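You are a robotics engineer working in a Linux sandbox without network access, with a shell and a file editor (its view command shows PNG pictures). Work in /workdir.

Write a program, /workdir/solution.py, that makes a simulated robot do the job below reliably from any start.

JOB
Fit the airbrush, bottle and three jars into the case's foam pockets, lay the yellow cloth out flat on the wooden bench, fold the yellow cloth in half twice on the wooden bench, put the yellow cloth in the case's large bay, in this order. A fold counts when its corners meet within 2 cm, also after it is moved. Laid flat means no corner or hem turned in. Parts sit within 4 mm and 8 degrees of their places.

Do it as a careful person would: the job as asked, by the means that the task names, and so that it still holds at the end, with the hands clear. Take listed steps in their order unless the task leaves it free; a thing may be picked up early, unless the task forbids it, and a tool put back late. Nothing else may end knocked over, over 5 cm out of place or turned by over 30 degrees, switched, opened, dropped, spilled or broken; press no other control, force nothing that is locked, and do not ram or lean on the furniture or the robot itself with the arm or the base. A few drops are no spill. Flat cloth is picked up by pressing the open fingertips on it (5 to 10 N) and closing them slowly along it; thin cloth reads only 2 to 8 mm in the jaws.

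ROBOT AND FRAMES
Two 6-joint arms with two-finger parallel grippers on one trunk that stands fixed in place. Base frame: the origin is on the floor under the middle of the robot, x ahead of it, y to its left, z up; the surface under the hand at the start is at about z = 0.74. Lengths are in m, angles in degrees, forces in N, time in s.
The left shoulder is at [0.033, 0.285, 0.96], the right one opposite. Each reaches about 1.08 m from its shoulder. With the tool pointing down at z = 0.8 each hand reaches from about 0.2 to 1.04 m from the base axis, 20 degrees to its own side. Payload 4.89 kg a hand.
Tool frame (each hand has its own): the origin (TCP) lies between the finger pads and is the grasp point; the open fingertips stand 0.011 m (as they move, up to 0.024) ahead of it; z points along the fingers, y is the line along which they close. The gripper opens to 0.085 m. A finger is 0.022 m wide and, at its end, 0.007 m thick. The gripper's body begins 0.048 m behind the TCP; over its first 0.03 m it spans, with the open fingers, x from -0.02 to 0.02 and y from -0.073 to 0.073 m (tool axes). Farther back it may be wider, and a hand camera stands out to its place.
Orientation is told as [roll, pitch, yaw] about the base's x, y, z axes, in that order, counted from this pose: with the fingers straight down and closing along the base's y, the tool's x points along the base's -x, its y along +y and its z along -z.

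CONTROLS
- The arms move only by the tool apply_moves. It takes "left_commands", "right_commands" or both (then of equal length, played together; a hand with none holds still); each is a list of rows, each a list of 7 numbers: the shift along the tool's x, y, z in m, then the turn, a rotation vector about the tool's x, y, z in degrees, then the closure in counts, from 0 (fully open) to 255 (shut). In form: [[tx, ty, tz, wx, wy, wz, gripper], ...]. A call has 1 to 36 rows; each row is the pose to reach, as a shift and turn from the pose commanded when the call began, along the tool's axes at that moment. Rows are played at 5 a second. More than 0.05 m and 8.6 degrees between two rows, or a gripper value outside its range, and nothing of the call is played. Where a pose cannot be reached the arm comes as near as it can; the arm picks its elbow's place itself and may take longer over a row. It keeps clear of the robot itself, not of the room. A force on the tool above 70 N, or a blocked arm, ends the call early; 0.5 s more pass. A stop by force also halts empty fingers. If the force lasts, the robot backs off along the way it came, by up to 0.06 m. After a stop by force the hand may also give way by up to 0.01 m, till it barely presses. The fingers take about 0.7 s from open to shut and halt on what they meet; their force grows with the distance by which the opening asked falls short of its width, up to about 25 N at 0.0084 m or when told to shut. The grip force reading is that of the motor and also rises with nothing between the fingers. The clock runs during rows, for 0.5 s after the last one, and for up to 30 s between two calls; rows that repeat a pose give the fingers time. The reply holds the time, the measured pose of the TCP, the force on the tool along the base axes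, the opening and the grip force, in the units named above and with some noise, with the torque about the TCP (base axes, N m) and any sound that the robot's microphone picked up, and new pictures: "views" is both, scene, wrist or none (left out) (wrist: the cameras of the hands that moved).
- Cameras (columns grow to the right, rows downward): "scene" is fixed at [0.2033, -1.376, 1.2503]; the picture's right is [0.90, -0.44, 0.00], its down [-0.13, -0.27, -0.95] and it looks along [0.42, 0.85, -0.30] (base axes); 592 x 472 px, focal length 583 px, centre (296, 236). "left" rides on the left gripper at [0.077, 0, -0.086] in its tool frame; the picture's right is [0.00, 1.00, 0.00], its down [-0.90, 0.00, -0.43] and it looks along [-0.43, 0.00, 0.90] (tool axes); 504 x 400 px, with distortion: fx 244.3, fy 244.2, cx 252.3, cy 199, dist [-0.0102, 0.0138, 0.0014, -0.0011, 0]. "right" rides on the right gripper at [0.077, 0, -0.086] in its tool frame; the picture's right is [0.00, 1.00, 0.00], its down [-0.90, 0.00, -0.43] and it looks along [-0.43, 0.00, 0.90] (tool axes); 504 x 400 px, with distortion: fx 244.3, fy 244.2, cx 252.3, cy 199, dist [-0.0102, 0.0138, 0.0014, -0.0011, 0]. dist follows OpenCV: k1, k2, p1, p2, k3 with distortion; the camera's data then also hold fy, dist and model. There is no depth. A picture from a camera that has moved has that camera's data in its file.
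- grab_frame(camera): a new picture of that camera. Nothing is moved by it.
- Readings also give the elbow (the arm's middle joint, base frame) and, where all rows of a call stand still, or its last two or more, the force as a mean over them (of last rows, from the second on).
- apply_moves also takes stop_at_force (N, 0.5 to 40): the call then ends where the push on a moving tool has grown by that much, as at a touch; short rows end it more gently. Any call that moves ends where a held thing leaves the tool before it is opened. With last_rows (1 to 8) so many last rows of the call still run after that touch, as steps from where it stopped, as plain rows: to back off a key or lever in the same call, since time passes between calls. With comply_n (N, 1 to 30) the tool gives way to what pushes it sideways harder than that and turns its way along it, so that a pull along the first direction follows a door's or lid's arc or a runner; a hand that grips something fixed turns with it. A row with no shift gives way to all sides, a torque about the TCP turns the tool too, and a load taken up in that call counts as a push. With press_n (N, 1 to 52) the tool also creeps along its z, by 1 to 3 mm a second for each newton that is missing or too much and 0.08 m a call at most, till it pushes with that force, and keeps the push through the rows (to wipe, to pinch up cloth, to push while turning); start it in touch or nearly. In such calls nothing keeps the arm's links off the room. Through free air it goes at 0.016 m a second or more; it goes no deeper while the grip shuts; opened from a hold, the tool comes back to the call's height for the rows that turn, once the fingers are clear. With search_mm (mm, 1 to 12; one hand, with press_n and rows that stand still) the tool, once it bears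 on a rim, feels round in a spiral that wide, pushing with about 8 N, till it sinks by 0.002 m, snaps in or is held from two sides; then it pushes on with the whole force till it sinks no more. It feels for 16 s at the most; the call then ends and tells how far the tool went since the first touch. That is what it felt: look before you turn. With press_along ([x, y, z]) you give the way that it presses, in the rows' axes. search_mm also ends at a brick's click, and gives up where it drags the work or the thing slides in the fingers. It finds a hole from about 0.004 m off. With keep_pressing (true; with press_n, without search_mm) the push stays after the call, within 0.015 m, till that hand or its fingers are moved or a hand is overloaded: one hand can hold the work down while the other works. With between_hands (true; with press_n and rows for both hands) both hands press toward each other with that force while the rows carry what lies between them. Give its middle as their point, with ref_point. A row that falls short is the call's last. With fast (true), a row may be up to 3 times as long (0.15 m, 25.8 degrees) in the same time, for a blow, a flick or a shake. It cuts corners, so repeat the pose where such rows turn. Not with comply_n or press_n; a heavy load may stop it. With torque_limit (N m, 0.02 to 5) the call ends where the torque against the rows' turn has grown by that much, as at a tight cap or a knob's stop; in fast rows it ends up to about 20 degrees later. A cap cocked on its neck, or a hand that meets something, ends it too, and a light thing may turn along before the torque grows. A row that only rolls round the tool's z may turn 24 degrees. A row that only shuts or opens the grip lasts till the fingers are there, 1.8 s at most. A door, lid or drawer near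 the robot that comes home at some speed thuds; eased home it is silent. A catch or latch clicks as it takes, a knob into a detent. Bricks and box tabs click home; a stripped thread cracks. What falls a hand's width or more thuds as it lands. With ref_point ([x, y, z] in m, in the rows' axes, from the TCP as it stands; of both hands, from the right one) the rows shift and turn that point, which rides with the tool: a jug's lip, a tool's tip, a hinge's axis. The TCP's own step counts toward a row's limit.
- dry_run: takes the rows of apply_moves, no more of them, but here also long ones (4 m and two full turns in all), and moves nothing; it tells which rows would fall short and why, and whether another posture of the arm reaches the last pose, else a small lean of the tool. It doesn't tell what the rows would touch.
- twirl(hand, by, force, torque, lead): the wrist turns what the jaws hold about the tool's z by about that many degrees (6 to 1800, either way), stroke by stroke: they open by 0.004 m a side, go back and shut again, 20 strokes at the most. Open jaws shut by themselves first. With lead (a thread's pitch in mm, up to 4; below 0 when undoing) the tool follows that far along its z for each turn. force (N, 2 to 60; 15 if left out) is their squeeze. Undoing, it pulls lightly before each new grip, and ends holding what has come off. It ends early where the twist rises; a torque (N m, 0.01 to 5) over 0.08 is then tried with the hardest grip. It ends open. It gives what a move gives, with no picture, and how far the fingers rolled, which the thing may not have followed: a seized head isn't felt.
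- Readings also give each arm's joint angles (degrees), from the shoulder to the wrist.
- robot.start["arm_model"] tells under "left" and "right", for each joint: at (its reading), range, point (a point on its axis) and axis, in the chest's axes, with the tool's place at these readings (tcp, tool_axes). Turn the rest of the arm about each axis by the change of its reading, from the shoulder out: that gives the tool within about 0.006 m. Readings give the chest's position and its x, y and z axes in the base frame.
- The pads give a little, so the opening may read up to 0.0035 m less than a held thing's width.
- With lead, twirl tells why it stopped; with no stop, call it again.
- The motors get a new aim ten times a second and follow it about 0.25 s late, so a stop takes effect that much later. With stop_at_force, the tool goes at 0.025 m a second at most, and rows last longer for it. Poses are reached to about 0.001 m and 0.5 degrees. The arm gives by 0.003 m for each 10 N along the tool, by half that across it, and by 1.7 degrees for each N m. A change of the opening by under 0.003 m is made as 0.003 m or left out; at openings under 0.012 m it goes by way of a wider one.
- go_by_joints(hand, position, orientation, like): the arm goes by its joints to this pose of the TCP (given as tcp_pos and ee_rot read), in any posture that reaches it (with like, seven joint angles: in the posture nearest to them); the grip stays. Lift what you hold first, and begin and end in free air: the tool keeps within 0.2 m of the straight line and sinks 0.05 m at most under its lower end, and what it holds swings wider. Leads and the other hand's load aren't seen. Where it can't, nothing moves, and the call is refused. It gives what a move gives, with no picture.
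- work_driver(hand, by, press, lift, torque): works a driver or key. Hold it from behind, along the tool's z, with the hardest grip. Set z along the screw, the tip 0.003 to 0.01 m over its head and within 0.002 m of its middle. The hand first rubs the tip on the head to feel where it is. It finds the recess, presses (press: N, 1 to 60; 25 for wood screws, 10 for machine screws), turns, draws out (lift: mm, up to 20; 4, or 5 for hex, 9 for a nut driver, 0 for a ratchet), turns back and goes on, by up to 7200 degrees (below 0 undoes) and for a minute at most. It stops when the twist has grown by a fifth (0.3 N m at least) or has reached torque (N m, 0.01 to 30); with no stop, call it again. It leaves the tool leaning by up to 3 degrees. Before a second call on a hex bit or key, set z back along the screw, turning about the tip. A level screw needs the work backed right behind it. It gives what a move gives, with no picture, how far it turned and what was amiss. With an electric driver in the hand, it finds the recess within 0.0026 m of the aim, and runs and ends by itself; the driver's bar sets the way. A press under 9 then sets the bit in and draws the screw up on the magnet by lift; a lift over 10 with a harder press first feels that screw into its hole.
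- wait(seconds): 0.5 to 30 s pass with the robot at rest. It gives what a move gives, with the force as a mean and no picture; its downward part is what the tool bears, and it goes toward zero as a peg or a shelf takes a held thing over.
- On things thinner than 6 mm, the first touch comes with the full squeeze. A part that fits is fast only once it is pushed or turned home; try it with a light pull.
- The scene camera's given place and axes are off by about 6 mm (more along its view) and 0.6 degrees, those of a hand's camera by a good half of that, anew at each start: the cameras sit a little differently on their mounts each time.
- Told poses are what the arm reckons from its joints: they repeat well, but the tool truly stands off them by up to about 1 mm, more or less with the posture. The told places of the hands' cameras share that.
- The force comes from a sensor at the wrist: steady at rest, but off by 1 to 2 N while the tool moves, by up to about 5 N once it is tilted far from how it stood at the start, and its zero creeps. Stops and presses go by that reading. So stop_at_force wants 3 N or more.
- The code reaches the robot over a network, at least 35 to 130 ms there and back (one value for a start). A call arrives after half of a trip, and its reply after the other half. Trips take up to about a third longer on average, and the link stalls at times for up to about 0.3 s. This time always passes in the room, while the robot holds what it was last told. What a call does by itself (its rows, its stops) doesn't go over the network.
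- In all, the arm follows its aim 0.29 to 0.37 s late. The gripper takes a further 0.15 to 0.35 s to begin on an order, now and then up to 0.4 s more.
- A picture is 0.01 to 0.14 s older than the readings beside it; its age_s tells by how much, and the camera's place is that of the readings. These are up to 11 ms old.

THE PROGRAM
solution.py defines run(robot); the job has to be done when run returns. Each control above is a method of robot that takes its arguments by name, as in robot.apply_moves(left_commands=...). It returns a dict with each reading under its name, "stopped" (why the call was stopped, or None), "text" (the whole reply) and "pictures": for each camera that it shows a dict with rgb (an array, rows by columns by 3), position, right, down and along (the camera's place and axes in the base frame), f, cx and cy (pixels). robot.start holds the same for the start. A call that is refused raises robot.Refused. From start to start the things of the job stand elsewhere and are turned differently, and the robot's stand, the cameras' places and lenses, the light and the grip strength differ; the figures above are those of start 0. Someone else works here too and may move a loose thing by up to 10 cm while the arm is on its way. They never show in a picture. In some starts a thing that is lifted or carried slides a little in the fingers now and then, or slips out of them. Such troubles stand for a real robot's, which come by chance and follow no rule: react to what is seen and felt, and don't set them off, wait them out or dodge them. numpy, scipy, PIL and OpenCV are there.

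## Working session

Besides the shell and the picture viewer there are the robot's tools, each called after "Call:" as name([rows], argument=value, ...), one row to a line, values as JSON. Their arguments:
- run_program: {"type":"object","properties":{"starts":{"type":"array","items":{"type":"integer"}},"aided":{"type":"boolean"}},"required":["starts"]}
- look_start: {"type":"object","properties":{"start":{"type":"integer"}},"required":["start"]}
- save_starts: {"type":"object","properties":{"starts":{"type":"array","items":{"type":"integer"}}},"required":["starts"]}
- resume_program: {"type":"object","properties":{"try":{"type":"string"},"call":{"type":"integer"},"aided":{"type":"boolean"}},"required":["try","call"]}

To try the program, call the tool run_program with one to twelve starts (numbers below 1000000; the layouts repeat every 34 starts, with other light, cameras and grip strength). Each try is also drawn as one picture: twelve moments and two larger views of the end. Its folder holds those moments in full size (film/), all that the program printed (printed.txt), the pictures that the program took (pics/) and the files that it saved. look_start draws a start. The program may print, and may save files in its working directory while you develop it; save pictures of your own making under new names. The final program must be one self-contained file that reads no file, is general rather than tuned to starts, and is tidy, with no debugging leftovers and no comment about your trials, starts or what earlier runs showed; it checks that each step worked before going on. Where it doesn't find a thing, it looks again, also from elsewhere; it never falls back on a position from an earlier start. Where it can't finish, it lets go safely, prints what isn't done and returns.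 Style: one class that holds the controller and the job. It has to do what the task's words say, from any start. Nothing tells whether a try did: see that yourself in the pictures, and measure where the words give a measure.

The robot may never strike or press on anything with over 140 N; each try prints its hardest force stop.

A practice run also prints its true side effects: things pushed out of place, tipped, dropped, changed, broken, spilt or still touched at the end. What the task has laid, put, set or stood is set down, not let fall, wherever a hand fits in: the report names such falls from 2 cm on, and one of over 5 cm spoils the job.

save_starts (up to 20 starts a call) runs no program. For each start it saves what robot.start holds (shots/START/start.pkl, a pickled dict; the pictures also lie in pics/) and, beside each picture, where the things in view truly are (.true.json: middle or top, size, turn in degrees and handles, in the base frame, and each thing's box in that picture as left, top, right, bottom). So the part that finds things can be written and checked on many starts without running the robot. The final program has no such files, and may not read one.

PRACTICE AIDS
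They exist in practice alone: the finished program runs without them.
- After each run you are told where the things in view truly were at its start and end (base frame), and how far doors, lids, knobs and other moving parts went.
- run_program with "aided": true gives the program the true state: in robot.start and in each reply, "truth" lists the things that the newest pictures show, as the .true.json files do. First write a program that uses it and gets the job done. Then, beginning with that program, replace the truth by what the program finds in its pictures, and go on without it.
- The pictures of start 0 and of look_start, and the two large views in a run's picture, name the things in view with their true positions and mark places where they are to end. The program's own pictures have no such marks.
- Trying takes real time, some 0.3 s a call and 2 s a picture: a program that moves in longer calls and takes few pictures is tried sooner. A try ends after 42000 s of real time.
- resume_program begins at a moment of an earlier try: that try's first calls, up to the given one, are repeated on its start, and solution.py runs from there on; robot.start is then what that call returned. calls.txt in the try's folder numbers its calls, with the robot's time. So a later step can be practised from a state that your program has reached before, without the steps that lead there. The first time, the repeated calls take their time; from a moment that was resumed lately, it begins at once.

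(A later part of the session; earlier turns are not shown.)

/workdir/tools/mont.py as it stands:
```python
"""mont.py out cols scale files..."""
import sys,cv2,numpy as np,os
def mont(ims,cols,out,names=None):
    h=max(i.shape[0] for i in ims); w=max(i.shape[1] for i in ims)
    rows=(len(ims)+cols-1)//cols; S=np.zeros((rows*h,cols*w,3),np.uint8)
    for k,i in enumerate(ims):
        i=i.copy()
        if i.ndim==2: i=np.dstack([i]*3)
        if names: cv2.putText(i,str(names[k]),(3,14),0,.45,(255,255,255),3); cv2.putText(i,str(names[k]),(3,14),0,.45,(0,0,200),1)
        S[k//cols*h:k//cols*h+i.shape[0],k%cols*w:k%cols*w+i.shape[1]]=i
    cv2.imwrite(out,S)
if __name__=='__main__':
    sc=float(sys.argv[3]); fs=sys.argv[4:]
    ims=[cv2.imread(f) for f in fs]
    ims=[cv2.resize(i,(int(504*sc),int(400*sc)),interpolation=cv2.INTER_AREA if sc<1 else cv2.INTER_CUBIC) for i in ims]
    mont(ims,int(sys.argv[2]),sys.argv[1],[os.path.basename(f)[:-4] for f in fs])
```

```bash
cd /workdir; cat src/40_look.py src/60_space.py src/dev.py; cat exp/common.py; cat tools/build.py tools/dry2.py tools/fake.py
```

```text
    # ------------------------------------------------------------------ looking

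    def look(self, camera):
        """A new view, with the camera's place corrected and the robot marked as hiding what is behind it."""
        self.rest()
        view = remounted(as_view(self.robot.grab_frame(camera=camera)["pictures"][camera]), self.mount[camera])
        round_one = np.vstack([RING[::3], 0.7 * (RING[::3] + UP), 0.7 * (RING[::3] - UP), UP, -UP])
        for hand in HANDS:
            p, R = self.pose(hand)
            hide(view, [p + body @ R.T for body in gripper_bodies(self.opening(hand))])
            balls = self.outline(hand, p, R, margin=-2.0)
            if hand != camera and balls is not None:
                hide(view, [ball[:3] + 1.15 * ball[3] * round_one for ball in balls[:-3]])
        return add_colours(view, self.wood[camera]) if camera in self.wood else view

    def sweep(self, stops, height):
        """Views from both hands' cameras; each stop gives how far ahead they stand and how far to the side each does."""
        self.rise(HANDS)
        views = []
        for x, *sides in stops:
            self.travel({hand: (np.array([x, min(y, self.bench.left - 0.16), self.top + height]), tool()) for hand, y in zip(HANDS, sides)},
                        brisk=True, opening=FULL_OPENING)
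            views += [self.look(hand) for hand in HANDS]
        return views

    def calibrate(self):
        """Finds how the hands' cameras sit on their mounts, and how they show the wood."""
        told = [in_tool_axes(as_view(self.robot.start["pictures"][hand]), self.pose(hand)) for hand in HANDS]
        views = self.sweep(SURVEY_STOPS[:0:-1], SURVEY_HEIGHT)
        for k, hand in enumerate(HANDS):
            self.mount[hand] = mount_error([told[k]] + [Record(**{**vars(told[k]), "rgb": view.rgb}) for view in views[k::2]])[0]
            self.wood[hand] = wood_colour(views[k::2], self.top)
        self.wood["scene"] = wood_colour([self.look("scene")], self.top)

    def survey(self):
        """Maps the bench and the larger things on it; gives the views."""
        views = self.sweep(SURVEY_STOPS, SURVEY_HEIGHT)
        self.bench = find_bench(views, self.top)
        grid = self.bench.grid
        wood = np.nan_to_num(from_above(views, lambda view: tinted(view, "wood"), self.top, grid)) > 0.55
        self.bench.bare = MAP_STEP * ndimage.distance_transform_edt(np.pad(closed(wood, 1), 1))[1:-1, 1:-1]
        self.heap = find_heap(views, yellow, self.top, 0.075, grid)
        found = {"board": find_board(views, self.top, grid),
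                 "shirt": find_heap(views, lambda view: tinted(view, "teal"), self.top, 0.07, grid)}
        self.boxes.update({name: box for name, box in found.items() if box})
        self.cloth_at = at_height(self.heap.middle, self.top) if self.heap else None
        guess = spot_case(views, self.top, grid)
        if guess is not None:
            self.note_case(views, guess, (6, 4, 2, 2))
        self.homes = {**{name: box.middle for name, box in self.boxes.items()}, **self.homes}
        return views

    def note_case(self, views, guess, *tries):
        """Measures the case's place, given a guess; False where the views don't show it there."""
        (x, y, yaw), share = max((fit_case(views, self.top, guess, reaches) for reaches in tries), key=lambda fit: fit[1])
        if share > CASE_SHARE:
            self.case = np.array([x, y, self.top]), turn(UP, yaw)
            self.boxes["case"] = box_at((x, y), yaw, CASE_SIZE, self.top + CASE_SIZE[2])
        return share > CASE_SHARE

    def check_case(self, views, covering=()):
        """Measures the case anew in close views, leaving out what parts cover."""
        views = [Record(**{**vars(view), "seen": view.seen.copy()}) for view in views]
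        for view in views:
            hide(view, [body for part in [*covering, *self.packed_parts()] for body in part_bodies(part)])
        return self.note_case(views, [*self.case[0][:2], heading(self.case[1][:, 0])], (3, 2, 2), (6, 3, 2), (12, 6, 3, 2))

    def over(self, point, height, aheads, unlike=()):
        """The idle hand that looks at a point best, and its poses for that, with the fingers so far beyond the point.

        The camera is kept off the sides from which it has looked already."""
        best = None
        for lean, hand, yaw in itertools.product((0, 14, 26), self.idle(), range(-180, 180, 30)):
            frame = at_height(point, self.top), turn(np.cross(UP, [0.3, 0, 0] - at_height(point, 0)), lean)
            poses = [placed(frame, ((height - self.top + 0.001 * lean) * UP + ahead * toward(yaw), tool(yaw=yaw))) for ahead in aheads]
            gap = min(min(self.room(hand, *pose), self.apart(self.others_parked({hand: pose}))) for pose in poses)
            merit = (min(gap, 0.015) - 3e-4 * lean - 0.004 * norm(point - self.arms[hand].base)
                     - 1e-5 * degrees_between(poses[0][1][:, 0], self.pose(hand)[1][:, 0])
                     - 0.006 * sum(degrees_between(poses[0][1][:, 0], side) < 75 for side in unlike))
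            if best is None or merit > best[0]:
                best = (merit, gap, hand, poses)
        if best[1] < 0:
            raise Trouble("a place is out of the cameras' reach")
        return best[2:]

    def close_up(self, point, height):
        hand, poses = self.over(point, height, (0.06, -0.04))
        self.come({hand: poses[0]}, FULL_OPENING)
        views = [self.look(hand)]
        self.move({hand: poses[1:]}, speed=0.12)
        return views + [self.look(hand)]

    def see_cloth(self, height=0.41, looks=3):
        """The cloth's outline, from as many views as it takes to show all of it."""
        views, sides = [], []
        for _ in range(looks):
            hand, (pose,) = self.over(self.cloth_at, self.top + height, (-0.01,), sides)
            self.come({hand: pose}, FULL_OPENING)
            views.append(self.look(hand))
            sides.append(pose[1][:, 0])
            shape = cloth_shape(views, self.ground(self.cloth_at, -0.004) + 0.002, self.cloth_at)
            if shape is None or shape.sure.mean() < 0.1:
                self.cloth_at = None
                raise Trouble("the cloth isn't where it was")
            self.cloth_at = at_height(shape.middle, self.top)
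            if shape.sure.all():
                break
        return shape

    # ------------------------------------------------------------------ room on the bench

    def free(self, points, lowest=0.0, edge=True):
        """Level distance of points from the bench's ends and from all that stands higher than so much on it."""
        x, y = points[..., 0], points[..., 1]
        gaps = [self.bench.far - x, self.bench.left - y, y - self.bench.right] + [x - self.bench.near] * edge
        return np.min(gaps + [outside(box, points) for box in self.boxes.values() if box.top > self.top + lowest], axis=0)

    def free_map(self, lowest=0.0, edge=True):
        """The same as free, as a function that is quick for very many points."""
        table = self.free(np.moveaxis(np.mgrid[0:1.3:0.003, -0.9:0.9:0.003], 0, -1), lowest, edge)
        return lambda points: table[tuple(np.moveaxis(np.clip(np.rint((points[..., :2] + [0, 0.9]) / 0.003), 0, np.array(table.shape) - 1).astype(int), -1, 0))]

    def bench_grid(self, step):
        x, y = np.mgrid[max(self.bench.near, 0.3):1.0:step, -0.45:0.55:step]
        return np.column_stack([x.ravel(), y.ravel(), np.full(x.size, self.top)])

    def within_reach(self, hand, points, nearest=0.33, farthest=0.88):
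        span = np.linalg.norm((points - self.arms[hand].base)[..., :2], axis=-1)
        return (span > nearest) & (span < farthest)

    def note_packed(self):
        self.boxes.update({index: part_box(self.place_of(index)) for index in self.packed})

    def push(self, name, away):
        """Slides the board or the case a little, square to its sides; the case is pushed from within its bay."""
        box = self.boxes[name]
        axes = turn(UP, box.yaw)
        side = int(np.argmax(np.abs(away @ axes)))
        way = axes[:, side] * np.sign(away @ axes[:, side])
        distance = min(MOST_PUSH - norm(box.middle - self.homes[name]), box.middle[1] - box.half @ np.abs(axes[1, :2]) - self.bench.right)
        if name == "case":
            wall = axes @ BAY_MIDDLE @ way + BAY_SIZE[side] / 2
        else:
            wall = -box.half[side]
        opening = 0.04 if name == "case" else 0.075
        for hand in sorted(HANDS, key=lambda hand: norm(box.middle - self.arms[hand].base)):
            for grips in self.grip_choices({hand: (box.middle + (wall - 0.021) * way, np.cross(UP, way))}, opening, level=False):
                p, R = lifted(grips[hand], 0.0025)
                if distance > 0.008 and self.room(hand, p + (0.01 + distance) * way, R) > -0.02:
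                    self.come({hand: (p + 0.03 * UP, R)}, opening)
                    self.go(hand, p, speed=0.025, stop_at_force=6)
                    start = self.pose(hand)[0]
                    self.shift([hand], (0.01 + distance) * way, speed=0.02, stop_at_force=25)
                    box.middle = box.middle + max((self.pose(hand)[0] - start) @ way - 0.01, 0) * way
                    self.shift([hand], -0.01 * way, speed=0.05)
                    self.rise([hand])
                    return

    def make_room(self):
        """Widens the space between the board and the case, where the cloth wouldn't lie free in it."""
        self.note_packed()
        grips = self.abreast(np.array([0.55, 0.0, self.top + 0.3]), CLOTH_SIDE - 2 * SIDE_IN)
        for name, other, wanted in (("board", "case", 0.025), ("case", "board", 0.015)):
            lay = self.plan_lay([(grips, 0), (grips, 180)], oblong(0.27, CLOTH_SIDE, CLOTH_SIDE), 0.27)
            if "board" in self.boxes and (lay is None or lay.gap < wanted):
                self.push(name, self.boxes[name].middle - self.boxes[other].middle)
                self.case = at_height(self.boxes["case"].middle, self.top), self.case[1]
                self.survey()
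                self.note_packed()


import pickle, time, sys, os, json
LOG = open('dev.txt', 'w', buffering=1)
_print = print
def say(*a): _print(*a, file=LOG)
def print(*a, **k): say('PRINT', *a); _print(*a, **k)
np.set_printoptions(precision=4, suppress=True, linewidth=200)
mm = lambda v: np.round(1000 * np.asarray(v, float), 1)
class Tap:
    def __init__(s, robot, job): s.r, s.j, s.start, s.Refused, s.n = robot, job, robot.start, robot.Refused, 0; s.spent = {}
    def __getattr__(s, name):
        f = getattr(s.r, name)
        def g(**k):
            s.n += 1; t = time.time()
            if t - s.j.t0 > s.j.limit: raise SystemError('real time is up')
            out = f(**k); s.spent[name] = s.spent.get(name, 0) + time.time() - t
            if name == 'grab_frame': s.j.frame = out
            return out
        return g
class Dev(Job):
    def __init__(s, robot):
        s.log = []; s.t0 = time.time(); s.limit = 1800
        super().__init__(Tap(robot, s))
        s.T = robot.start.get('truth')
    def look(s, camera, tag=''):
        v = super().look(camera)
        s.T = s.frame.get('truth', s.T)
        v.index = len(s.log); tag = tag or ' '.join(sys._getframe(k).f_code.co_name for k in (1, 2, 3) if sys._getframe(k).f_code.co_name[0] != '<')
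        tag = tag.replace('look ', '')
        s.log.append(dict(cam=camera, tag=tag, pic=s.frame['pictures'][camera], truth=s.frame.get('truth'), mount=s.mount[camera], wood=s.wood.get(camera), call=s.robot.n,
                          reading={k: x for k, x in s.reading.items() if k not in ('pictures', 'text', 'arm_model', 'truth')}))
        say('  look', v.index, camera, tag, 'call', s.robot.n)
        return v
    def play(s, poses, closures=None, **o):
        lee = s.leeway(poses)
        ok = super().play(poses, closures, **o)
        r = s.reading
        say('   [%d %.0f/%.0f]' % (s.robot.n, r['clock'], time.time() - s.t0), ' | '.join(f"{h[0]} {r[h+'_tcp_pos']} {r[h+'_ee_rot']} w={r[h+'_gripper_width']} F={r[h+'_ft_force']}" for h in poses), 'lee %.3f' % lee, (r['stopped'] or '')[:70],
              *[l[:200] for l in r['text'].split('\n') if 'out of reach' in l or 'sound' in l or 'heard' in l or 'search' in l])
        return ok
    def true(s, name):
        return [o for o in (s.T or []) if o['name'] == name]
    def versus(s, part):
        T = s.true({'jar': 'mixing jar', 'bottle': 'cleaner bottle', 'airbrush': 'airbrush'}[part.kind.name]); m = middle_of(part)
        txt = f'{part.kind.name} {getattr(part,"score",0):.2f} at {m.round(3)} tilt {degrees_between(part.R[:,2],UP):.0f}'
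        if T:
            o = min(T, key=lambda o: norm(m - o['centre'])); txt += f' err {mm(m - o["centre"])} true tilt {o["tilt"]}'
        return txt
    def inspect(s, point):
        f = super().inspect(point); say('INSPECT', point.round(3), [s.versus(p) for p in f]); return f
    def search_parts(s, n):
        super().search_parts(n); say('SEARCH', n, [s.versus(p) for p in s.parts])
    def note_case(s, views, guess, *tries):
        ok = super().note_case(views, guess, *tries); T = s.true('airbrush case')
        say('CASE', ok, *([s.case[0], heading(s.case[1][:, 0])] if ok else []), *([mm(s.case[0][:2] - T[0]['centre'][:2]), round(wrap(heading(s.case[1][:, 0]) - T[0]['yaw']), 1)] if T and ok else [])); return ok
    def take(s, part, grip):
        say('TAKE', s.versus(part), grip.hand, 'slant', grip.slant, 'gap %.3f' % grip.gap); super().take(part, grip); say('TOOK', s.opening(grip.hand))
    def lower(s, hand, pose):
        d = super().lower(hand, pose); say('LOWER', mm(d), s.force(hand)); return d
    def misfit(s, index, views):
        part = super().misfit(index, views); say('SITS', index, part and s.versus(part)); return part
    def stands_empty(s, index, views):
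        e = super().stands_empty(index, views)
        if e: say('EMPTY', index)
        return e
    def cloth(s, cam='scene', tag=''):
        s.look(cam, tag); c = s.true('yellow cloth')[0]
        say('CLOTH', tag, {k: c[k] for k in c if k not in ('name', 'box', 'corners')})
        return np.array(c['own_corners'])
    def save(s):
        say('TIME', round(time.time() - s.t0), {k: round(v) for k, v in s.robot.spent.items()}, 'cpu', round(time.process_time()), 'pictures', len(s.log))
        pickle.dump(s.log, open('log.pkl', 'wb'))


def run(robot):
    j = Dev(robot)
    try:
        experiment(j)
    except Exception as e:
        import traceback; say(traceback.format_exc()); print('ERR', repr(e)[:120])
    finally:
        j.save()

def which_start(j):
    import os
    return int(os.getcwd().split('start')[-1].split('_')[0])
def setup(j):
    T=json.load(open(f'/workdir/shots/{which_start(j)%34}/pics/000_scene.true.json'))['things']
    get=lambda n:[o for o in T if o['name']==n]
    b=get('wooden bench')[0]['top']
    j.bench=Record(near=b[0]-.395,far=b[0]+.395,left=b[1]+.595,right=b[1]-.595)
    for n,top in(('airbrush case',.80),('airbrush board',.748)):
        o=get(n)[0]; j.boxes[n]=box_at(o['centre'],o['yaw'],o['size'],top)
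    j.boxes['shirt']=box_at([b[0]+.1,b[1]+.387],0,[.26,.26],.85)
    for k,o in enumerate(get('mixing jar')+get('cleaner bottle')): j.boxes[k]=box_at(o['centre'],0,[.06,.06],.74+2*(o['centre'][2]-.74))
import json
def overhead(j,p,z=1.14,tag=''):
    h='left' if p[1]>-.02 else 'right'
    best=None
    for yaw in (0,heading(p-j.arms[h].base),90,-90,180):
        R=tool(0,0,yaw); q=at_height(p,z)-.085*toward(yaw)-R@CAMERA_PLACE
        if j.room(h,q,R)>.01: break
    j.travel({h:(q,R),OTHER[h]:j.park(OTHER[h])},brisk=True,opening=.085); return j.cloth(h,tag)
def cloth_mid(j): return np.array(j.true('yellow cloth')[0]['centre'])
def near(j,C,h):
    d=np.linalg.norm(C-j.pose(h)[0],axis=1); return int(d.argmin()),round(float(d.min()),3)
def let_go(j,hands,w=.05,by=None):
    j.jaws(hands,w,rows=2); j.move({h:[(j.pose(h)[0]+(by if by is not None else 0),j.pose(h)[1]),(j.pose(h)[0]+(by if by is not None else 0)+.08*UP,j.pose(h)[1])] for h in hands},speed=.15)
def bite(j):
    mid=cloth_mid(j); overhead(j,mid,tag='heap'); v=add_colours(as_view(j.log[-1]['pic']))
    m=patches(yellow(v),100)[0]; P=on_plane(v,np.argwhere(opened(m,6))[:,::-1],j.top+.02); c=P.mean(0)
    d=np.linalg.norm(P-c,axis=1)+.5*np.minimum(j.free(P),.06); far=P[d.argmax()]; u=unit(far-c); p=far-.025*u
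    A='right' if p[1]<.2 else 'left'
    g=j.grip_choices({A:(p,np.cross(UP,u))})[0]; ok=j.pinch(g,.06,6); say('bite',ok,j.opening(A)); j.shift([A],.2*UP)
    return A
def open_in_air(j,rise):
    A=bite(j); side={'left':1,'right':-1}
    for rnd in range(5):
        B=OTHER[A]; place,view=j.station(A)
        j.closure[B]=0; j.move({A:[j.pose(A),(place,j.pose(A)[1])],B:[(j.pose(B)[0]+[0,.05*side[B],0],j.pose(B)[1]),view]})
        L=j.hanging_length(A)
        if L<.1: say('lost'); A=bite(j); continue
        j.go(A,at_height(place,min(place[2],j.top+.15+L)))
        S=j.hanging_shape(A,L); L2=S[:,2].max(); C=np.array(j.true('yellow cloth')[0]['own_corners'])
        p,R=j.pose(A); say('AIR',rnd,'len',L,round(L2,3),'true low',(C[C[:,2].argmin()]-p)@R,'held',near(j,C,A),j.opening(A))
        done=L2>.37 and rnd>0
        hold=j.hold_on(S,rise if done else .022); ok=j.take_in_air(A,*hold); C=j.cloth(B,'took'); say('AIR hold',hold,ok,j.opening(B),near(j,C,B),(C[near(j,C,B)[0]]-j.pose(B)[0])@j.pose(B)[1])
        if not ok: j.jaws([B],.08); j.go(B,j.pose(B)[0]-.08*j.pose(B)[1][:,2]); continue
        d=j.span(); sp=max(d-.025,.17)
        j.level_hands(B,j.abreast(at_height(place,j.top+.38)+[0,0,0],sp))
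        if done: return
        j.jaws([A],.085,rows=2); A=B
def tri_lay(j):
    d=j.stretch(); C=j.cloth('scene','diag'); say('AIR span',d,[near(j,C,h) for h in HANDS],C[:,2].min()-j.pose('left')[0][2])
    u,v=np.mgrid[0:1.01:.2,-1:1.01:.2]; out=np.c_[(.02-.27*u).ravel(),(v*(.24-.19*u)).ravel(),0*u.ravel()]
    g={h:j.pose(h) for h in HANDS}
    pl=max([p for p in (j.plan_lay(g,o,out,.22,False,height=.032) for o in (0,180)) if p],key=lambda p:p.gap); say('tri plan',pl.end,pl.out,pl.gap)
    j.carry_to({h:w[0] for h,w in pl.points.items()}); j.drag(pl.points); let_go(j,HANDS)
    return pl.end-.08*toward(pl.out)
def square(depth,half=.165):
    u,v=np.mgrid[0:1.01:.125,-1:1.01:.25]; return np.c_[(.33*(1-u)-depth).ravel(),(v*half).ravel(),0*u.ravel()]
def sides(C): return np.array([norm(C[i]-C[(i+1)%4]) for i in range(4)]+[norm(C[0]-C[2]),norm(C[1]-C[3])])
"""build.py [experiment]: joins src into solution.py"""
import glob,sys
def source(): return ''.join(open(f).read() for f in sorted(glob.glob('/workdir/src/[0-9]*.py')))
if __name__=='__main__':
    s=source()
    if len(sys.argv)>1: s+=open('/workdir/src/dev.py').read()+open(f'/workdir/exp/{sys.argv[1]}.py').read()
    else: s+='\ndef run(robot):\n    Job(robot).run()\n'
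    compile(s,'solution.py','exec'); open('/workdir/solution.py','w').write(s)
"""Plans the whole cloth job on a kinematic stand-in with made-up cloth shapes."""
exec(open('/workdir/tools/lib.py').read()); from fake import Fake; import time,traceback
def poly_shape(C):
    C=np.array(C)*[1,1,0]; rim=along_lines(np.stack([C,np.roll(C,-1,0)],1),.0016)[0]
    g=np.stack(np.mgrid[0:1.3:SHAPE_STEP,-.7:.7:SHAPE_STEP,0:1],-1)[:,:,0]; m=np.zeros(g.shape[:2],np.uint8)
    cv2.fillPoly(m,[np.int32((C[:,:2]+[0,.7])/SHAPE_STEP)[:,::-1]],1); m=m>0
    return Record(rim=rim,sure=np.ones(len(rim),bool),inner=g[m],middle=g[m].mean(0),area=m.sum()*SHAPE_STEP**2)
def rect_at(mid,yaw,l,w): return mid+np.array([(1,1,0),(-1,1,0),(-1,-1,0),(1,-1,0)])*[l/2,w/2,0]@turn(UP,yaw).T
hanging_tip=lambda v,r:Record(length=.41,grip=np.array([-.07,-.01,.388]),along=toward(85),miss=0)
class Dry(Job):
    def __init__(s,n):
        super().__init__(Fake(n)); T=things(n); get=lambda k:[o for o in T if o['name']==k][0]; b=get('wooden bench')['top']
        s.bench=Record(near=b[0]-.395,far=b[0]+.395,left=b[1]+.595,right=b[1]-.595); o=get('airbrush case')
        s.case=at_height(o['centre'],.74),turn(UP,o['yaw']); s.boxes['case']=box_at(o['centre'],o['yaw'],CASE_SIZE,.7715)
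        o=get('airbrush board'); s.boxes['board']=box_at(o['centre'],o['yaw'],BOARD_SIZE,.748); s.boxes['shirt']=box_at([b[0]+.11,b[1]+.387],0,[.25,.26],.81,.1)
        s.homes={k:x.middle for k,x in s.boxes.items()}; s.packed=set(range(5)); s.cloth_at=at_height(get('yellow cloth')['centre'],.74)
        s.C=s.cloth_at+.08*RING; s.out=[]; s.n=0; s.bad=[]; s.state=0
    def survey(s): pass
    def look(s,c): return Record(origin=np.zeros(3),axes=np.eye(3))
    def see_cloth(s,*a,**k):
        hand,(pose,)=s.over(s.cloth_at,s.top+(a[0] if a else .41),(-.01,)); s.come({hand:pose},FULL_OPENING); return poly_shape(s.C)
    def push(s,name,away): m=s.boxes[name].middle; super().push(name,away); s.out.append(f'push {name} {norm(s.boxes[name].middle-m):.3f}')
    def drag(s,lay):
        super().drag(lay); f=sys._getframe(1).f_code.co_name; o=toward(lay.out); a=toward(lay.out+90); back=lay.end-lay.depth*o
        s.out.append(f"{f[:4]}{len(lay.hold)}:{lay.out:.0f}/{lay.swing:.0f}{'L'*(lay.lean>0)} {1000*getattr(lay,'gap',0):.0f}")
        if f=='open_out': s.C=[lay.end+.233*a,lay.end-.233*a,lay.end-.233*o]
        if f=='spread':
            s.n+=1; s.C=rect_at(back+.165*o,lay.out,.33,.33)
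            if s.n<3: k=(2,0)[s.n-1]; C=s.C; s.C=[c for i in range(4) for c in ([C[i]] if i!=k else [C[i]+.06*unit(C[i-1]-C[i]),C[i]+.06*unit(C[(i+1)%4]-C[i])])]
        if f=='fold': s.state+=1; s.C=rect_at(back+.0825*o,lay.out,.165,.33/s.state)
        if f=='stow': s.C=rect_at(back+.0825*o,lay.out,.165,.165)
    def play(s,poses,closures=None,**o):
        lee=s.leeway(poses)
        if lee<.003: s.bad.append(([sys._getframe(k).f_code.co_name for k in(2,3,4)],round(lee,3)))
        return super().play(poses,closures,**o)
for n in map(int,sys.argv[1:]):
    j=Dry(n); t=time.process_time()
    try: j.make_room(); j.put_cloth_away()
    except Exception: print(traceback.format_exc()[-500:])
    print(n,round(j.reading['clock']),'cpu',round(time.process_time()-t),' | '.join(j.out)[:260],str(j.bad)[:300])
"""Runs solution.py against a kinematic stand-in (no physics) to catch slips in the code."""
import pickle,json,sys,os,numpy as np
from scipy.spatial.transform import Rotation as Ro
class Fake:
    class Refused(Exception): pass
    def __init__(s,n,pics=None):
        s.start=pickle.load(open(f'/workdir/shots/{n}/start.pkl','rb')); s.start['truth']=json.load(open(f'/workdir/shots/{n}/pics/000_scene.true.json'))['things']
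        s.r={k:v for k,v in s.start.items() if k not in('pictures','arm_model')}; s.r['text']=''; s.r['stopped']=None
    def apply_moves(s,left_commands=None,right_commands=None,fast=False,**k):
        D=np.diag([-1.,1,-1])
        for h,c in(('left',left_commands),('right',right_commands)):
            if c is None: continue
            a=np.array([[0]*7]+c); m=3 if fast else 1
            assert len(c)<=36 and np.linalg.norm(np.diff(a[:,:3],axis=0),axis=1).max()<=.05*m,('step',np.linalg.norm(np.diff(a[:,:3],axis=0),axis=1).max())
            rs=Ro.from_rotvec(a[:,3:6],degrees=True); t=np.degrees((rs[:-1].inv()*rs[1:]).magnitude()).max(); assert t<=8.6*m,('turn',t)
            R=Ro.from_euler('xyz',s.r[h+'_ee_rot'],degrees=True).as_matrix()@D
            s.r[h+'_tcp_pos']=(s.r[h+'_tcp_pos']+R@a[-1,:3]).round(4).tolist()
            s.r[h+'_ee_rot']=Ro.from_matrix(R@rs[-1].as_matrix()@D).as_euler('xyz',degrees=True).round(1).tolist()
            s.r[h+'_gripper_width']=round(max(.0853*(1-a[-1,6]/255),.002),4); n=len(c)
        s.r['clock']+=n*.2+.6
        return dict(s.r)
    def wait(s,seconds): s.r['clock']+=seconds; return dict(s.r)
    def grab_frame(s,camera): return dict(pictures=s.start['pictures'],truth=s.start['truth'],text='',stopped=None)
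```

```bash
cd /workdir; cat src/50_pack.py; cat tools/lib.py
```

```text
    # ------------------------------------------------------------------ packing the parts

    def place_of(self, index):
        """A part as it would sit in one of the pockets."""
        kind, place = PLACES[index]
        p, R = placed(self.case, (place, np.eye(3)))
        return Record(kind=kind, p=p, R=R)

    def packed_parts(self):
        return [self.place_of(index) for index in self.packed]

    def stands_empty(self, index, views):
        """Whether a pocket's orange floor shows."""
        place = self.place_of(index)
        floor = at_height(place.p, self.top + POCKET_FLOOR) + (np.linspace(-0.05, 0.05, 21)[:, None] * place.R[:, 0] if index == 0 else 0.007 * RING)
        shares = [sample(tinted(view, "orange") * view.seen, project(view, floor)).mean() for view in views]
        return max(shares) > 0.35

    def sits(self, part, index):
        """Whether a part is where one of the pockets would hold it."""
        place, axis = self.place_of(index), 0 if part.kind is AIRBRUSH else 2
        off = middle_of(part) - middle_of(place)
        return (part.kind is place.kind and norm(off[:2]) < 0.0045 and -0.008 < off[2] < 0.006
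                and degrees_between(part.R[:, axis], place.R[:, axis]) < 7)

    def misfit(self, index, views):
        """The part that lies on a pocket without sitting in it; or None."""
        place = self.place_of(index)
        if place.kind is AIRBRUSH:
            starts = [(place.p + 0.007 * UP, place.R @ turn(toward(way), 9)) for way in range(0, 360, 90)]
            fits = [refine_part(AIRBRUSH, views, *start) for start in [(place.p, place.R)] + starts]
            part = max(fits, key=lambda fit: fit.score + 0.04 * (fit is fits[0]))
            if part.score > 0.55:
                return None if self.sits(part, index) else self.grounded(part, views)
        near = lambda p: outside(part_box(place), p) < 0.04
        return next((part for part in self.loose_parts(views, near) if outside(part_box(part), place.p) < 0.015), None)

    def loose_parts(self, views, wanted):
        """The parts that the views show outside the pockets."""
        on_bench = lambda p: self.bench.near < p[0] < self.bench.far and self.bench.right < p[1] < self.bench.left + 0.02
        found = distinct([part for kind in KINDS for part in find_parts(kind, views, self.top, lambda p: on_bench(p) and wanted(p))])
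        doubtful = lambda part: part.score < 0.7 and any(outside(part_box(other), middle_of(part)) < 0.008 for other in self.packed_parts())
        return [self.grounded(part, views) for part in found
                if not doubtful(part) and not any(self.sits(part, index) for index in range(len(PLACES)))]

    def ground(self, points, margin=0.0):
        """The height of what things rest on at the points."""
        under = [box for name, box in self.boxes.items() if name == "board"] + case_boxes(self.case)[:2]
        return np.max([np.where(outside(box, points) < margin, box.top, self.top) for box in under], axis=0)

    def grounded(self, part, views):
        """A part as it was found, put on what it rests on where it is about there; steady if it lies true on that."""
        kind, p, R = part.kind, part.p, part.R
        flat = kind is AIRBRUSH or lying(part)
        feet = p + np.array([[-0.04, 0, 0], [0.02, 0, 0]]) @ R.T if kind is AIRBRUSH else middle_of(part)[None]
        ground, tilt = self.ground(feet).max(), degrees_between(R[:, 2], UP)
        over = middle_of(part)[2] - ground - (kind.radius if flat else kind.length / 2)
        steady = min(tilt, abs(tilt - 90)) < (20 if kind is AIRBRUSH else 8) and over < 0.005
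        if steady:
            R = turn(UP, heading(R[:, 2])) @ turn([0, 1, 0], 90) if lying(part) else turn(UP, heading(R[:, 0]))
            p = middle_of(part) - over * UP - (kind is not AIRBRUSH) * kind.length / 2 * R[:, 2]
        return Record(kind=kind, p=p, R=R, score=part.score, views=views, steady=steady and self.ground(feet, -0.004).min() == ground)

    def search_parts(self, round_number):
        """Looks for the loose parts all over the bench; later rounds also look from nearer by and into the case."""
        views = self.survey()
        if self.case is None:
            raise Trouble("the case isn't to be seen")
        self.packed = {index for index in range(len(PLACES)) if not self.stands_empty(index, views)}
        if round_number:
            shift = 0.04 * (round_number % 3 - 1)
            views = self.sweep([(x + shift, left, left - 0.5) for x, left in itertools.product((0.36, 0.5, 0.64, 0.78), (0.5, 0.25))], 0.22)
        self.parts = self.loose_parts(views, lambda p: round_number > 0 or outside(self.boxes["case"], p) > 0)

    def inspect(self, point):
        """Looks closely at a place and notes the parts round it; gives those."""
        top = max([box.top for box in map(part_box, self.parts) if outside(box, point) < 0.02], default=self.top)
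        views = self.close_up(point, max(top + 0.065, self.top + 0.13))
        found = self.loose_parts(views, lambda p: norm((p - point)[:2]) < 0.13)
        self.parts = distinct(found + [part for part in self.parts if norm((middle_of(part) - point)[:2]) > 0.05])
        return [part for part in found if any(part is kept for kept in self.parts)]

    def obstacles(self, but):
        """Boxes for all that fingers must keep off, but for one part."""
        parts = [part for part in self.parts if part is not but] + self.packed_parts()
        at_home = but.kind is AIRBRUSH and norm((but.p - self.place_of(0).p)[:2]) < 0.008
        return ([box for name, box in self.boxes.items() if name == "board"] + [part_box(part) for part in parts],
                [] if at_home else case_boxes(self.case))

    def hand_room(self, hand, pose, opening, boxes):
        """Clearance of an arm and its fingers; height over a thing counts fourfold."""
        gap = min(self.room(hand, *pose), self.apart(self.others_parked({hand: pose})))
        points = pose[0] + finger_points(opening) @ pose[1].T
        return min(gap, 4 * (points[:, 2].min() - self.top),
                   *(np.maximum(outside(box, points), 4 * (points[:, 2] - box.top)).min() for box in boxes))

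    def bare(self, points):
        """How far points are from anything but bare wood."""
        return sample(self.bench.bare, ((np.asarray(points) - self.bench.grid[0, 0])[..., 1::-1]) / MAP_STEP)

    def grips_on(self, part):
        """Ways to take a part, the best first: the hand, its pose, the part's pose with it, and the fingers' slant to the part."""
        kind, axis = part.kind, part.R[:, 2]
        if kind is AIRBRUSH:
            choices = [(part.R, 0, behind, flip, 0) for behind in (0.0048, 0.0025) for flip in (0, 180)]
        elif lying(part):
            R = turn(UP, heading(axis)) @ turn([0, 1, 0], degrees_between(axis, UP))
            choices = [(R @ turn(UP, roll), slant, kind.radius * share, flip, min(abs(slant - 45), 25) + 2 * abs(roll))
                       for slant, share, flip, roll in itertools.product((45, 35, 55, 65, 90, 110), (0.5, 0.2), (0, 180), (0, 18, -18))]
        else:
            R = turn(np.cross(UP, axis), degrees_between(axis, UP)) if axis[2] < 0.99 else np.eye(3)
            choices = [(R @ turn(UP, yaw), 0, 0.0, 0, 0) for yaw in range(0, 360, 15)]
            choices += [(R @ turn(UP, yaw), 25, 0.002, flip, 60) for yaw in range(0, 360, 30) for flip in (0, 180)]
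        boxes, found = sum(self.obstacles(part), []), []
        for hand, (R, slant, behind, flip, cost) in itertools.product(HANDS, choices):
            axes = R @ turn([0, 1, 0], -slant) @ tool(yaw=flip)
            grip = backed((part.p + part.R @ kind.grip_at, axes), finger_reach(2 * kind.radius) - behind)
            if self.room(hand, *grip) < -0.004:
                continue
            gap = min(self.hand_room(hand, backed(grip, back), 2 * kind.radius + 0.016, boxes) for back in (0, 0.035, 0.07))
            if gap > -0.004:
                roll = abs(self.posture(hand, *grip).joints[5])
                merit = min(gap, 0.009) + 0.6 * behind - 1e-4 * cost - 1e-5 * roll
                found.append((merit, Record(hand=hand, pose=grip, held=relative(grip, (part.p, R)), slant=slant, gap=gap)))
        found = [grip for _, grip in sorted(found, key=lambda entry: -entry[0])]
        return [grip for grip in found if grip.gap > 0.003] or found

    @staticmethod
    def tool_for(held, pose):
        """The tool's pose that puts what it holds at a pose."""
        R = pose[1] @ held[1].T
        return pose[0] - R @ held[0], R

    def carry_way(self, kind, start, end):
        """Waypoints that carry a part just clear of what lies between two poses."""
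        line = np.linspace(start[0], end[0], 20)
        boxes = [*self.boxes.values(), *([self.heap] if self.heap else []), *map(part_box, self.parts + self.packed_parts())]
        tops = [box.top for box in boxes if outside(box, line).min() < max(0.07, 0.7 * kind.length) and outside(box, start[0]) > -0.1]
        height = max(max(tops, default=self.top) + 0.015 + kind.hang, start[0][2] + 0.025, end[0][2] + 0.04)
        return [(at_height(p, height), R) for p, R in (start, end)]

    def can_carry(self, kind, hand, start, end):
        way = [start] + self.carry_way(kind, start, end)
        legs = self.between(hand, way[1], way[2])[0]
        rows = {hand: [legs(t) for t in np.linspace(0, 1, 12)], OTHER[hand]: [self.park(OTHER[hand])] * 12}
        return self.leeway(rows) > 0.004

    def pocket_for(self, part, grips):
        """A grip and an empty pocket that the part can go to straight away, with its turn there; or None."""
        kind = part.kind
        if lying(part) or not part.steady:
            return None
        yaws = (0,) if kind is AIRBRUSH else (0, 180, 20, -20, 160, -160)
        for grip, index, yaw in itertools.product(grips, range(len(PLACES)), yaws):
            if PLACES[index][0] is kind and index not in self.packed and not grip.slant:
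                place = self.place_of(index)
                end = self.tool_for(grip.held, (place.p, place.R @ turn(UP, yaw)))
                if (self.hand_room(grip.hand, end, 2 * kind.radius + 0.012, self.obstacles(part)[0]) > 0.004
                        and self.room(grip.hand, *lifted(end, 0.12), margin=6.0) > 0.01 and self.can_carry(kind, grip.hand, grip.pose, end)):
                    return grip, index, yaw
        return None

    def spot_for(self, part, grips):
        """A grip, and the part's pose on bare wood that both hands reach: standing if it can be stood. Or None."""
        kind, grid = part.kind, self.bench_grid(0.02)
        grid = grid[self.within_reach("left", grid, 0.36, 0.86) & self.within_reach("right", grid, 0.36, 0.86)]
        boxes = sum(self.obstacles(part), [])
        for grip in [grip for grip in grips if grip.slant < 90][:5] + [grip for grip in grips if grip.slant >= 90][:5]:
            goals = []
            for yaw in range(0, 360, 30):
                R = turn(UP, yaw) @ turn([0, 1, 0], 90 * (grip.slant >= 90))
                height = kind.radius if kind is AIRBRUSH or grip.slant >= 90 else 0.0
                ends = np.array([-0.065, 0, 0.065])[:, None] * R[:, 0] if kind is AIRBRUSH else np.array([0, kind.length])[:, None] * R[:, 2]
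                under = grid[:, None] + np.vstack([ends, -0.06 * (R @ grip.held[1].T)[:, 2]])
                gap = np.min([self.bare(under) + 0.02 * (np.arange(len(ends) + 1) == len(ends))] + [outside(box, under) for box in boxes], axis=(0, 2))
                merit = np.minimum(gap, 0.075) - 0.03 * np.linalg.norm(grid[:, :2] - [0.55, 0], axis=1) - 0.02 * R[0, 2]
                goals += [(merit[k], (grid[k] + height * UP, R)) for k in np.argsort(-merit)[:24:2] if gap[k] > kind.radius + 0.012]
            for _, goal in sorted(goals, key=lambda entry: -entry[0])[:80]:
                end = self.tool_for(grip.held, goal)
                if (min(self.hand_room(grip.hand, backed(end, back), 2 * kind.radius + 0.016, boxes) for back in (0, 0.05)) > 0.008
                        and self.can_carry(kind, grip.hand, grip.pose, end)):
                    return grip, goal
        return None

    def take(self, part, grip):
        """Closes the jaws on a part, if it is still where it was."""
        kind, hand = part.kind, grip.hand
        self.come({hand: backed(grip.pose, 0.07)}, 2 * kind.radius + 0.016 + np.clip(2 * grip.gap - 0.012, 0, 0.008))
        view = add_marks(self.look(hand))
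        seen = refine_part(kind, part.views + [view], part.p, part.R)
        if part_scores(kind, [view], seen.p[None], seen.R)[0] < 0.3:
            raise Trouble(f"the {kind.name} has moved")
        p = grip.pose[0] + (middle_of(seen) - middle_of(part)) * [1, 1, 0]
        if not self.go(hand, p, speed=0.025, stop_at_force=6) and norm(self.pose(hand)[0] - p) > 0.004:
            self.move({hand: [backed(self.pose(hand), 0.06)]}, speed=0.06)
            raise Trouble(f"the fingers met something on the way to the {kind.name}")
        self.jaws([hand], 0.0, rows=3)
        self.jaws([hand], 0.0)
        if not self.holds(hand, kind):
            self.let_go(hand, kind)
            raise Trouble(f"the jaws missed the {kind.name}")

    def holds(self, hand, kind):
        return -0.007 < self.opening(hand) - 2 * kind.radius < 0.004

    def let_go(self, hand, kind):
        self.jaws([hand], max(self.opening(hand), 2 * kind.radius) + 0.013, rows=3)
        self.rest()
        self.move({hand: [backed(self.pose(hand), 0.065)]}, speed=0.08)

    def bring(self, hand, kind, end):
        """Carries a held part till the tool is over a pose, and looks."""
        if not self.move({hand: self.carry_way(kind, self.pose(hand), end)}, speed=0.15, turn_speed=36) or not self.holds(hand, kind):
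            raise Trouble(f"the {kind.name} was lost on the way")
        return self.look(hand)

    def lower(self, hand, end):
        """Lowers the tool toward a pose, feeling its way over the last stretch; gives how far short it stopped."""
        if self.move({hand: [(at_height(end[0], self.pose(hand)[0][2]), end[1]), lifted(end, 0.022)]}, speed=0.06, turn_speed=20):
            self.move({hand: [lifted(end, -0.006)]}, speed=0.01, stop_at_force=5)
        return self.pose(hand)[0][2] - end[0][2]

    def set_down(self, part, grip, goal):
        """Sets a held part down on bare wood; False where something is in the way there."""
        end = self.tool_for(grip.held, goal)
        view = self.bring(grip.hand, part.kind, end)
        held = Record(kind=part.kind, p=goal[0] + self.pose(grip.hand)[0] - end[0], R=goal[1])
        hide(view, [body + way for body in part_bodies(held) for way in (0.008 * RING[::6] - 0.005 * UP)])
        pixels = project(view, at_height(goal[0], self.top) + (part.kind.radius + 0.008) * RING)
        seen = sample(view.seen, pixels) > 0.99
        if (sample(tinted(view, "wood") ** 0.3, pixels)[seen] < 0.3).sum() > 4:
            return False
        if self.lower(grip.hand, end) > 0.015:
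            return False
        self.let_go(grip.hand, part.kind)
        self.parts.append(Record(kind=part.kind, p=goal[0], R=goal[1], score=1.0))
        return True

    def fit_in(self, part, grip, index, yaw):
        """Puts a held part into a pocket; False where it doesn't go in."""
        hand, kind = grip.hand, part.kind
        end = lambda: self.tool_for(grip.held, (self.place_of(index).p, self.case[1] @ turn(UP, yaw)))
        for _ in range(2):
            view = self.bring(hand, kind, end())
            p, R = placed(self.pose(hand), grip.held)
            if not self.check_case([view], [Record(kind=kind, p=p, R=R)]):
                return False
            short = self.lower(hand, end())
            if 0.003 < short < 0.02 and self.holds(hand, kind):
                self.play({hand: [self.pose(hand)] * 3}, press_n=8, search_mm=4)
            if self.pose(hand)[0][2] - end()[0][2] < 0.005 or not self.holds(hand, kind):
                self.let_go(hand, kind)
                return True
        return False

    def check_pockets(self, indices):
        """Looks whether some pockets hold their parts as they should, and takes out a part that sits badly."""
        places = [self.place_of(index) for index in indices]
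        views = [add_marks(view) for view in self.close_up(np.mean([place.p for place in places], axis=0), self.top + CLEAR_HEIGHT)]
        if not self.check_case(views):
            raise Trouble("the case has moved")
        self.packed -= {index for index in indices if self.stands_empty(index, views)}
        for index in self.packed & set(indices):
            part = self.misfit(index, views)
            if part:
                self.packed.discard(index)
                self.advance(part)
                return False
        return self.packed.issuperset(indices)

    def advance(self, part):
        """Takes a part one step on: into its pocket, or else to where it is better to be had. False if it is hemmed in."""
        grips = self.grips_on(part)
        plan = self.pocket_for(part, grips) or self.spot_for(part, grips)
        if not plan:
            return False
        grip, into_pocket = plan[0], len(plan) == 3
        self.take(part, grip)
        self.parts = [other for other in self.parts if other is not part]
        origin = self.pose(grip.hand)
        if not (self.fit_in if into_pocket else self.set_down)(part, *plan):
            self.bring(grip.hand, part.kind, origin)
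            self.lower(grip.hand, origin)
            self.let_go(grip.hand, part.kind)
            raise Trouble(f"the {part.kind.name} couldn't be put where it was to go")
        if into_pocket:
            self.packed.add(plan[1])
            self.check_pockets([plan[1]])
        return True

    def pack(self):
        """Fits all parts into their pockets."""
        searches, put_off, stale = 0, [], True
        for _ in range(PACK_STEPS):
            missing = [kind for index, (kind, _) in enumerate(PLACES) if index not in self.packed]
            due = [part for kind in missing for part in sorted(self.parts, key=lambda part: -part.score) if part.kind is kind]
            try:
                if stale or (missing and not due):
                    if searches > 4:
                        break
                    searches, stale = searches + 1, False
                    self.search_parts(searches - 1)
                elif not missing:
                    if self.check_pockets(range(len(PLACES))):
                        return
                else:
                    part = min(due, key=lambda part: sum(norm(middle_of(part) - p) < 0.03 for p in put_off) - (part.score == 1))
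                    put_off.append(middle_of(part))
                    found = [new for new in self.inspect(put_off[-1]) if new.kind is part.kind and norm((middle_of(new) - put_off[-1])[:2]) < 0.05]
                    if found and self.advance(found[0]):
                        searches, put_off = 0, []
                    stale = not found and part.score > 0.6
            except Trouble as trouble:
                print("trying again:", trouble)
                self.put_down()
                stale = True
        raise Trouble("not every part is in its pocket")


import pickle,json,sys,glob,os
sys.path.insert(0,'/workdir/tools')
from mont import mont
import build
exec(build.source())
def log(run): return woods(pickle.load(open(glob.glob(f'/workdir/runs/{run}/log.pkl')[0],'rb')))
def bgr(v,sc=1):
    im=np.ascontiguousarray(v.rgb[...,::-1]); return im if sc==1 else cv2.resize(im,None,fx=sc,fy=sc,interpolation=cv2.INTER_AREA if sc<1 else cv2.INTER_CUBIC)
def true(e,name): return [o for o in (e['truth'] or []) if o['name']==name]
def corners_on(e,sc=1):
    v=as_view(e['pic']); im=bgr(v,sc); c=true(e,'yellow cloth')
    if c:
        for k,p in enumerate(project(v,c[0]['own_corners'])*sc):
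            cv2.circle(im,tuple(map(int,p)),4,(0,0,255),1); cv2.putText(im,str(k),(int(p[0])+5,int(p[1])),0,.4,(255,0,0),1)
    return im
def topview(e,mid,half=.22,res=.001,z=.742,mark=True):
    v=as_view(e['pic']); n=int(2*half/res); u=(np.arange(n)-n/2)*res
    P=np.stack(np.broadcast_arrays(mid[0]-u[:,None],mid[1]-u[None,:],z),-1); px=project(v,P).astype(np.float32)
    im=cv2.remap(bgr(v),px[...,0],px[...,1],cv2.INTER_CUBIC); c=true(e,'yellow cloth')
    if c and mark:
        for k,p in enumerate(c[0]['own_corners']):
            q=(int(n/2-(p[1]-mid[1])/res),int(n/2-(p[0]-mid[0])/res)); cv2.circle(im,q,3,(0,0,255),1); cv2.putText(im,f'{k}:{round((p[2]-.74)*1000)}',(q[0]+4,q[1]-3),0,.35,(255,0,0),1)
    return im
def cloth_top(e,half=.22,res=.0012): return topview(e,true(e,'yellow cloth')[0]['centre'],half,res)
def rect(v,mid,yaw,hx,hy,res,z):
    """top view in a frame: x right, y up"""
    x=np.arange(-hx,hx,res); y=np.arange(hy,-hy,-res); X,Y=np.meshgrid(x,y)
    P=at_height(mid,z)+X[...,None]*toward(yaw)+Y[...,None]*toward(yaw+90); px=project(v,P).astype(np.float32)
    return cv2.remap(bgr(v),px[...,0],px[...,1],cv2.INTER_CUBIC)
def gamma(im,g=.6): return (255*(im/255.)**g).astype(np.uint8)

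def rpose(r,h): return np.array(r[h+'_tcp_pos']),tool(*r[h+'_ee_rot'])
def mounts(s):
    f=f'/workdir/v/mount{s}.pkl'
    if not os.path.exists(f):
        st=pickle.load(open(f'/workdir/shots/{s}/start.pkl','rb')); M={'scene':np.zeros(6)}
        for h in HANDS:
            v=in_tool_axes(as_view(st['pictures'][h]),rpose(st,h)); V=[v]
            if s<12: V+=[Record(**{**vars(v),'rgb':e['pic']['rgb']}) for e in log(f'009_start{s}') if e['cam']==h and e['tag']=='survey']
            M[h],q=mount_error(V); M[h+'q']=q
        pickle.dump(M,open(f,'wb'))
    return pickle.load(open(f,'rb'))
def things(s): return json.load(open(f'/workdir/shots/{s}/pics/000_scene.true.json'))['things']
def cview(e,s):
    v=add_colours(remounted(as_view(e['pic']),mounts(s%34)[e['cam']] if s<24 else np.zeros(6)),e['wood']); h=e['cam']
    if h!='scene':
        p,R=rpose(e['reading'],h); hide(v,[p+b@R.T for b in gripper_bodies(e['reading'][h+'_gripper_width'])])
    return v
def draw_part(im,v,part,col=(0,255,0),sc=1):
    for c,(P,W) in part_outline(part.kind,part.R.T@(v.origin-part.p)).items():
        for p in (project(v,part.p+P@part.R.T)+.5)*sc-.5: cv2.circle(im,tuple(np.round(np.clip(p,-9,3000)).astype(int).tolist()),0,col,-1)
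_add=add_colours
def add_colours(v,wood=None): return _add(v,wood if wood is not None else wood_colour([v],.74))
def woods(L):
    W={}
    for h in HANDS+('scene',):
        V=[e for e in L if e['cam']==h and ('survey' in e['tag'] or 'calib' in e['tag'] or h=='scene')][:3] or [e for e in L if e['cam']==h and e['reading'][h+'_tcp_pos'][2]>1.0][:3]
        if not V: continue
        vs=[as_view(e['pic']) for e in V]
        for v,e in zip(vs,V):
            if h!='scene': p,R=rpose(e['reading'],h); hide(v,[p+b@R.T for b in gripper_bodies(e['reading'][h+'_gripper_width'])])
        W[h]=wood_colour(vs,.74)
    for e in L: e['wood']=W.get(e['cam'])
    return L
def lview(e):
    v=add_colours(remounted(as_view(e['pic']),e.get('mount',np.zeros(6))),e['wood']); h=e['cam']
    if h!='scene':
        p,R=rpose(e['reading'],h); hide(v,[p+b@R.T for b in gripper_bodies(e['reading'][h+'_gripper_width'])])
    return v
def crop(im,c,w,h):
    im=cv2.copyMakeBorder(im,h,h,w,w,cv2.BORDER_CONSTANT); c=np.clip(np.round(c).astype(int),0,[im.shape[1]-2*w,im.shape[0]-2*h]); return im[c[1]+h//2:c[1]+h//2+h,c[0]+w//2:c[0]+w//2+w]
mm=lambda v:np.round(1000*np.asarray(v,float),1)
def true_part(kind,o):
    c=np.array(o['centre']); return Record(kind=kind,p=c-kind.length/2*UP,R=np.eye(3))
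```

```bash
cd /workdir; ls runs/011_start1 | head -20; ls runs/011_start1/pics | head -12; ls runs/011_start1/pics | wc -l; grep -h TIME runs/011_*/dev.txt runs/010_*/dev.txt; du -sh runs; df -h . | tail -1; free -m; cat exp/p1.py; cat tools/show.sh; tail -5 runs/011_start1/calls.txt | cut -c1-200
```

```text
calls.txt
dev.txt
film
film.png
log.pkl
pics
printed.txt
solution.py
000_left.json
000_left.png
000_right.json
000_right.png
000_scene.json
000_scene.png
003_left.json
003_left.png
005_right.json
005_right.png
009_left.json
009_left.png
190
TIME 1637 {'apply_moves': 1183, 'wait': 216, 'grab_frame': 80} cpu 121 pictures 88
TIME 1716 {'apply_moves': 1284, 'wait': 221, 'grab_frame': 79} cpu 100 pictures 92
TIME 1801 {'apply_moves': 1264, 'wait': 227, 'grab_frame': 93} cpu 177 pictures 105
TIME 871 {'apply_moves': 369, 'wait': 299, 'grab_frame': 126} cpu 65 pictures 136
TIME 1801 {'apply_moves': 1210, 'wait': 267, 'grab_frame': 114} cpu 172 pictures 117
TIME 1802 {'apply_moves': 1259, 'wait': 260, 'grab_frame': 113} cpu 137 pictures 117
2.6G	runs
/dev/vda        252G  4.2G   77G   6% /
               total        used        free      shared  buff/cache   available
Mem:            3984         346        3519          13         345        3638
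Swap:              0           0           0
def experiment(j):
    j.calibrate(); j.pack(); j.rise(HANDS); print('packed', round(j.reading['clock']))
#!/bin/bash
# show.sh run start "regex" [from] [count]
grep -E "^($3)" /workdir/runs/$1_start$2/dev.txt | sed -E 's/array//g; s/np.float64//g; s/([0-9]\.[0-9]{4})[0-9]+/\1/g; s/ +/ /g; s/\[ /[/g; s/([^0-9])0\./\1./g; s/\. / /g; s/\.\]/]/g' | tail -n +${4:-1} | head -${5:-60} | cut -c1-${W:-170}
456 767.4 s apply_moves
457 768.8 s apply_moves
458 770.2 s apply_moves
459 771.3 s wait
460 773.4 s apply_moves
```

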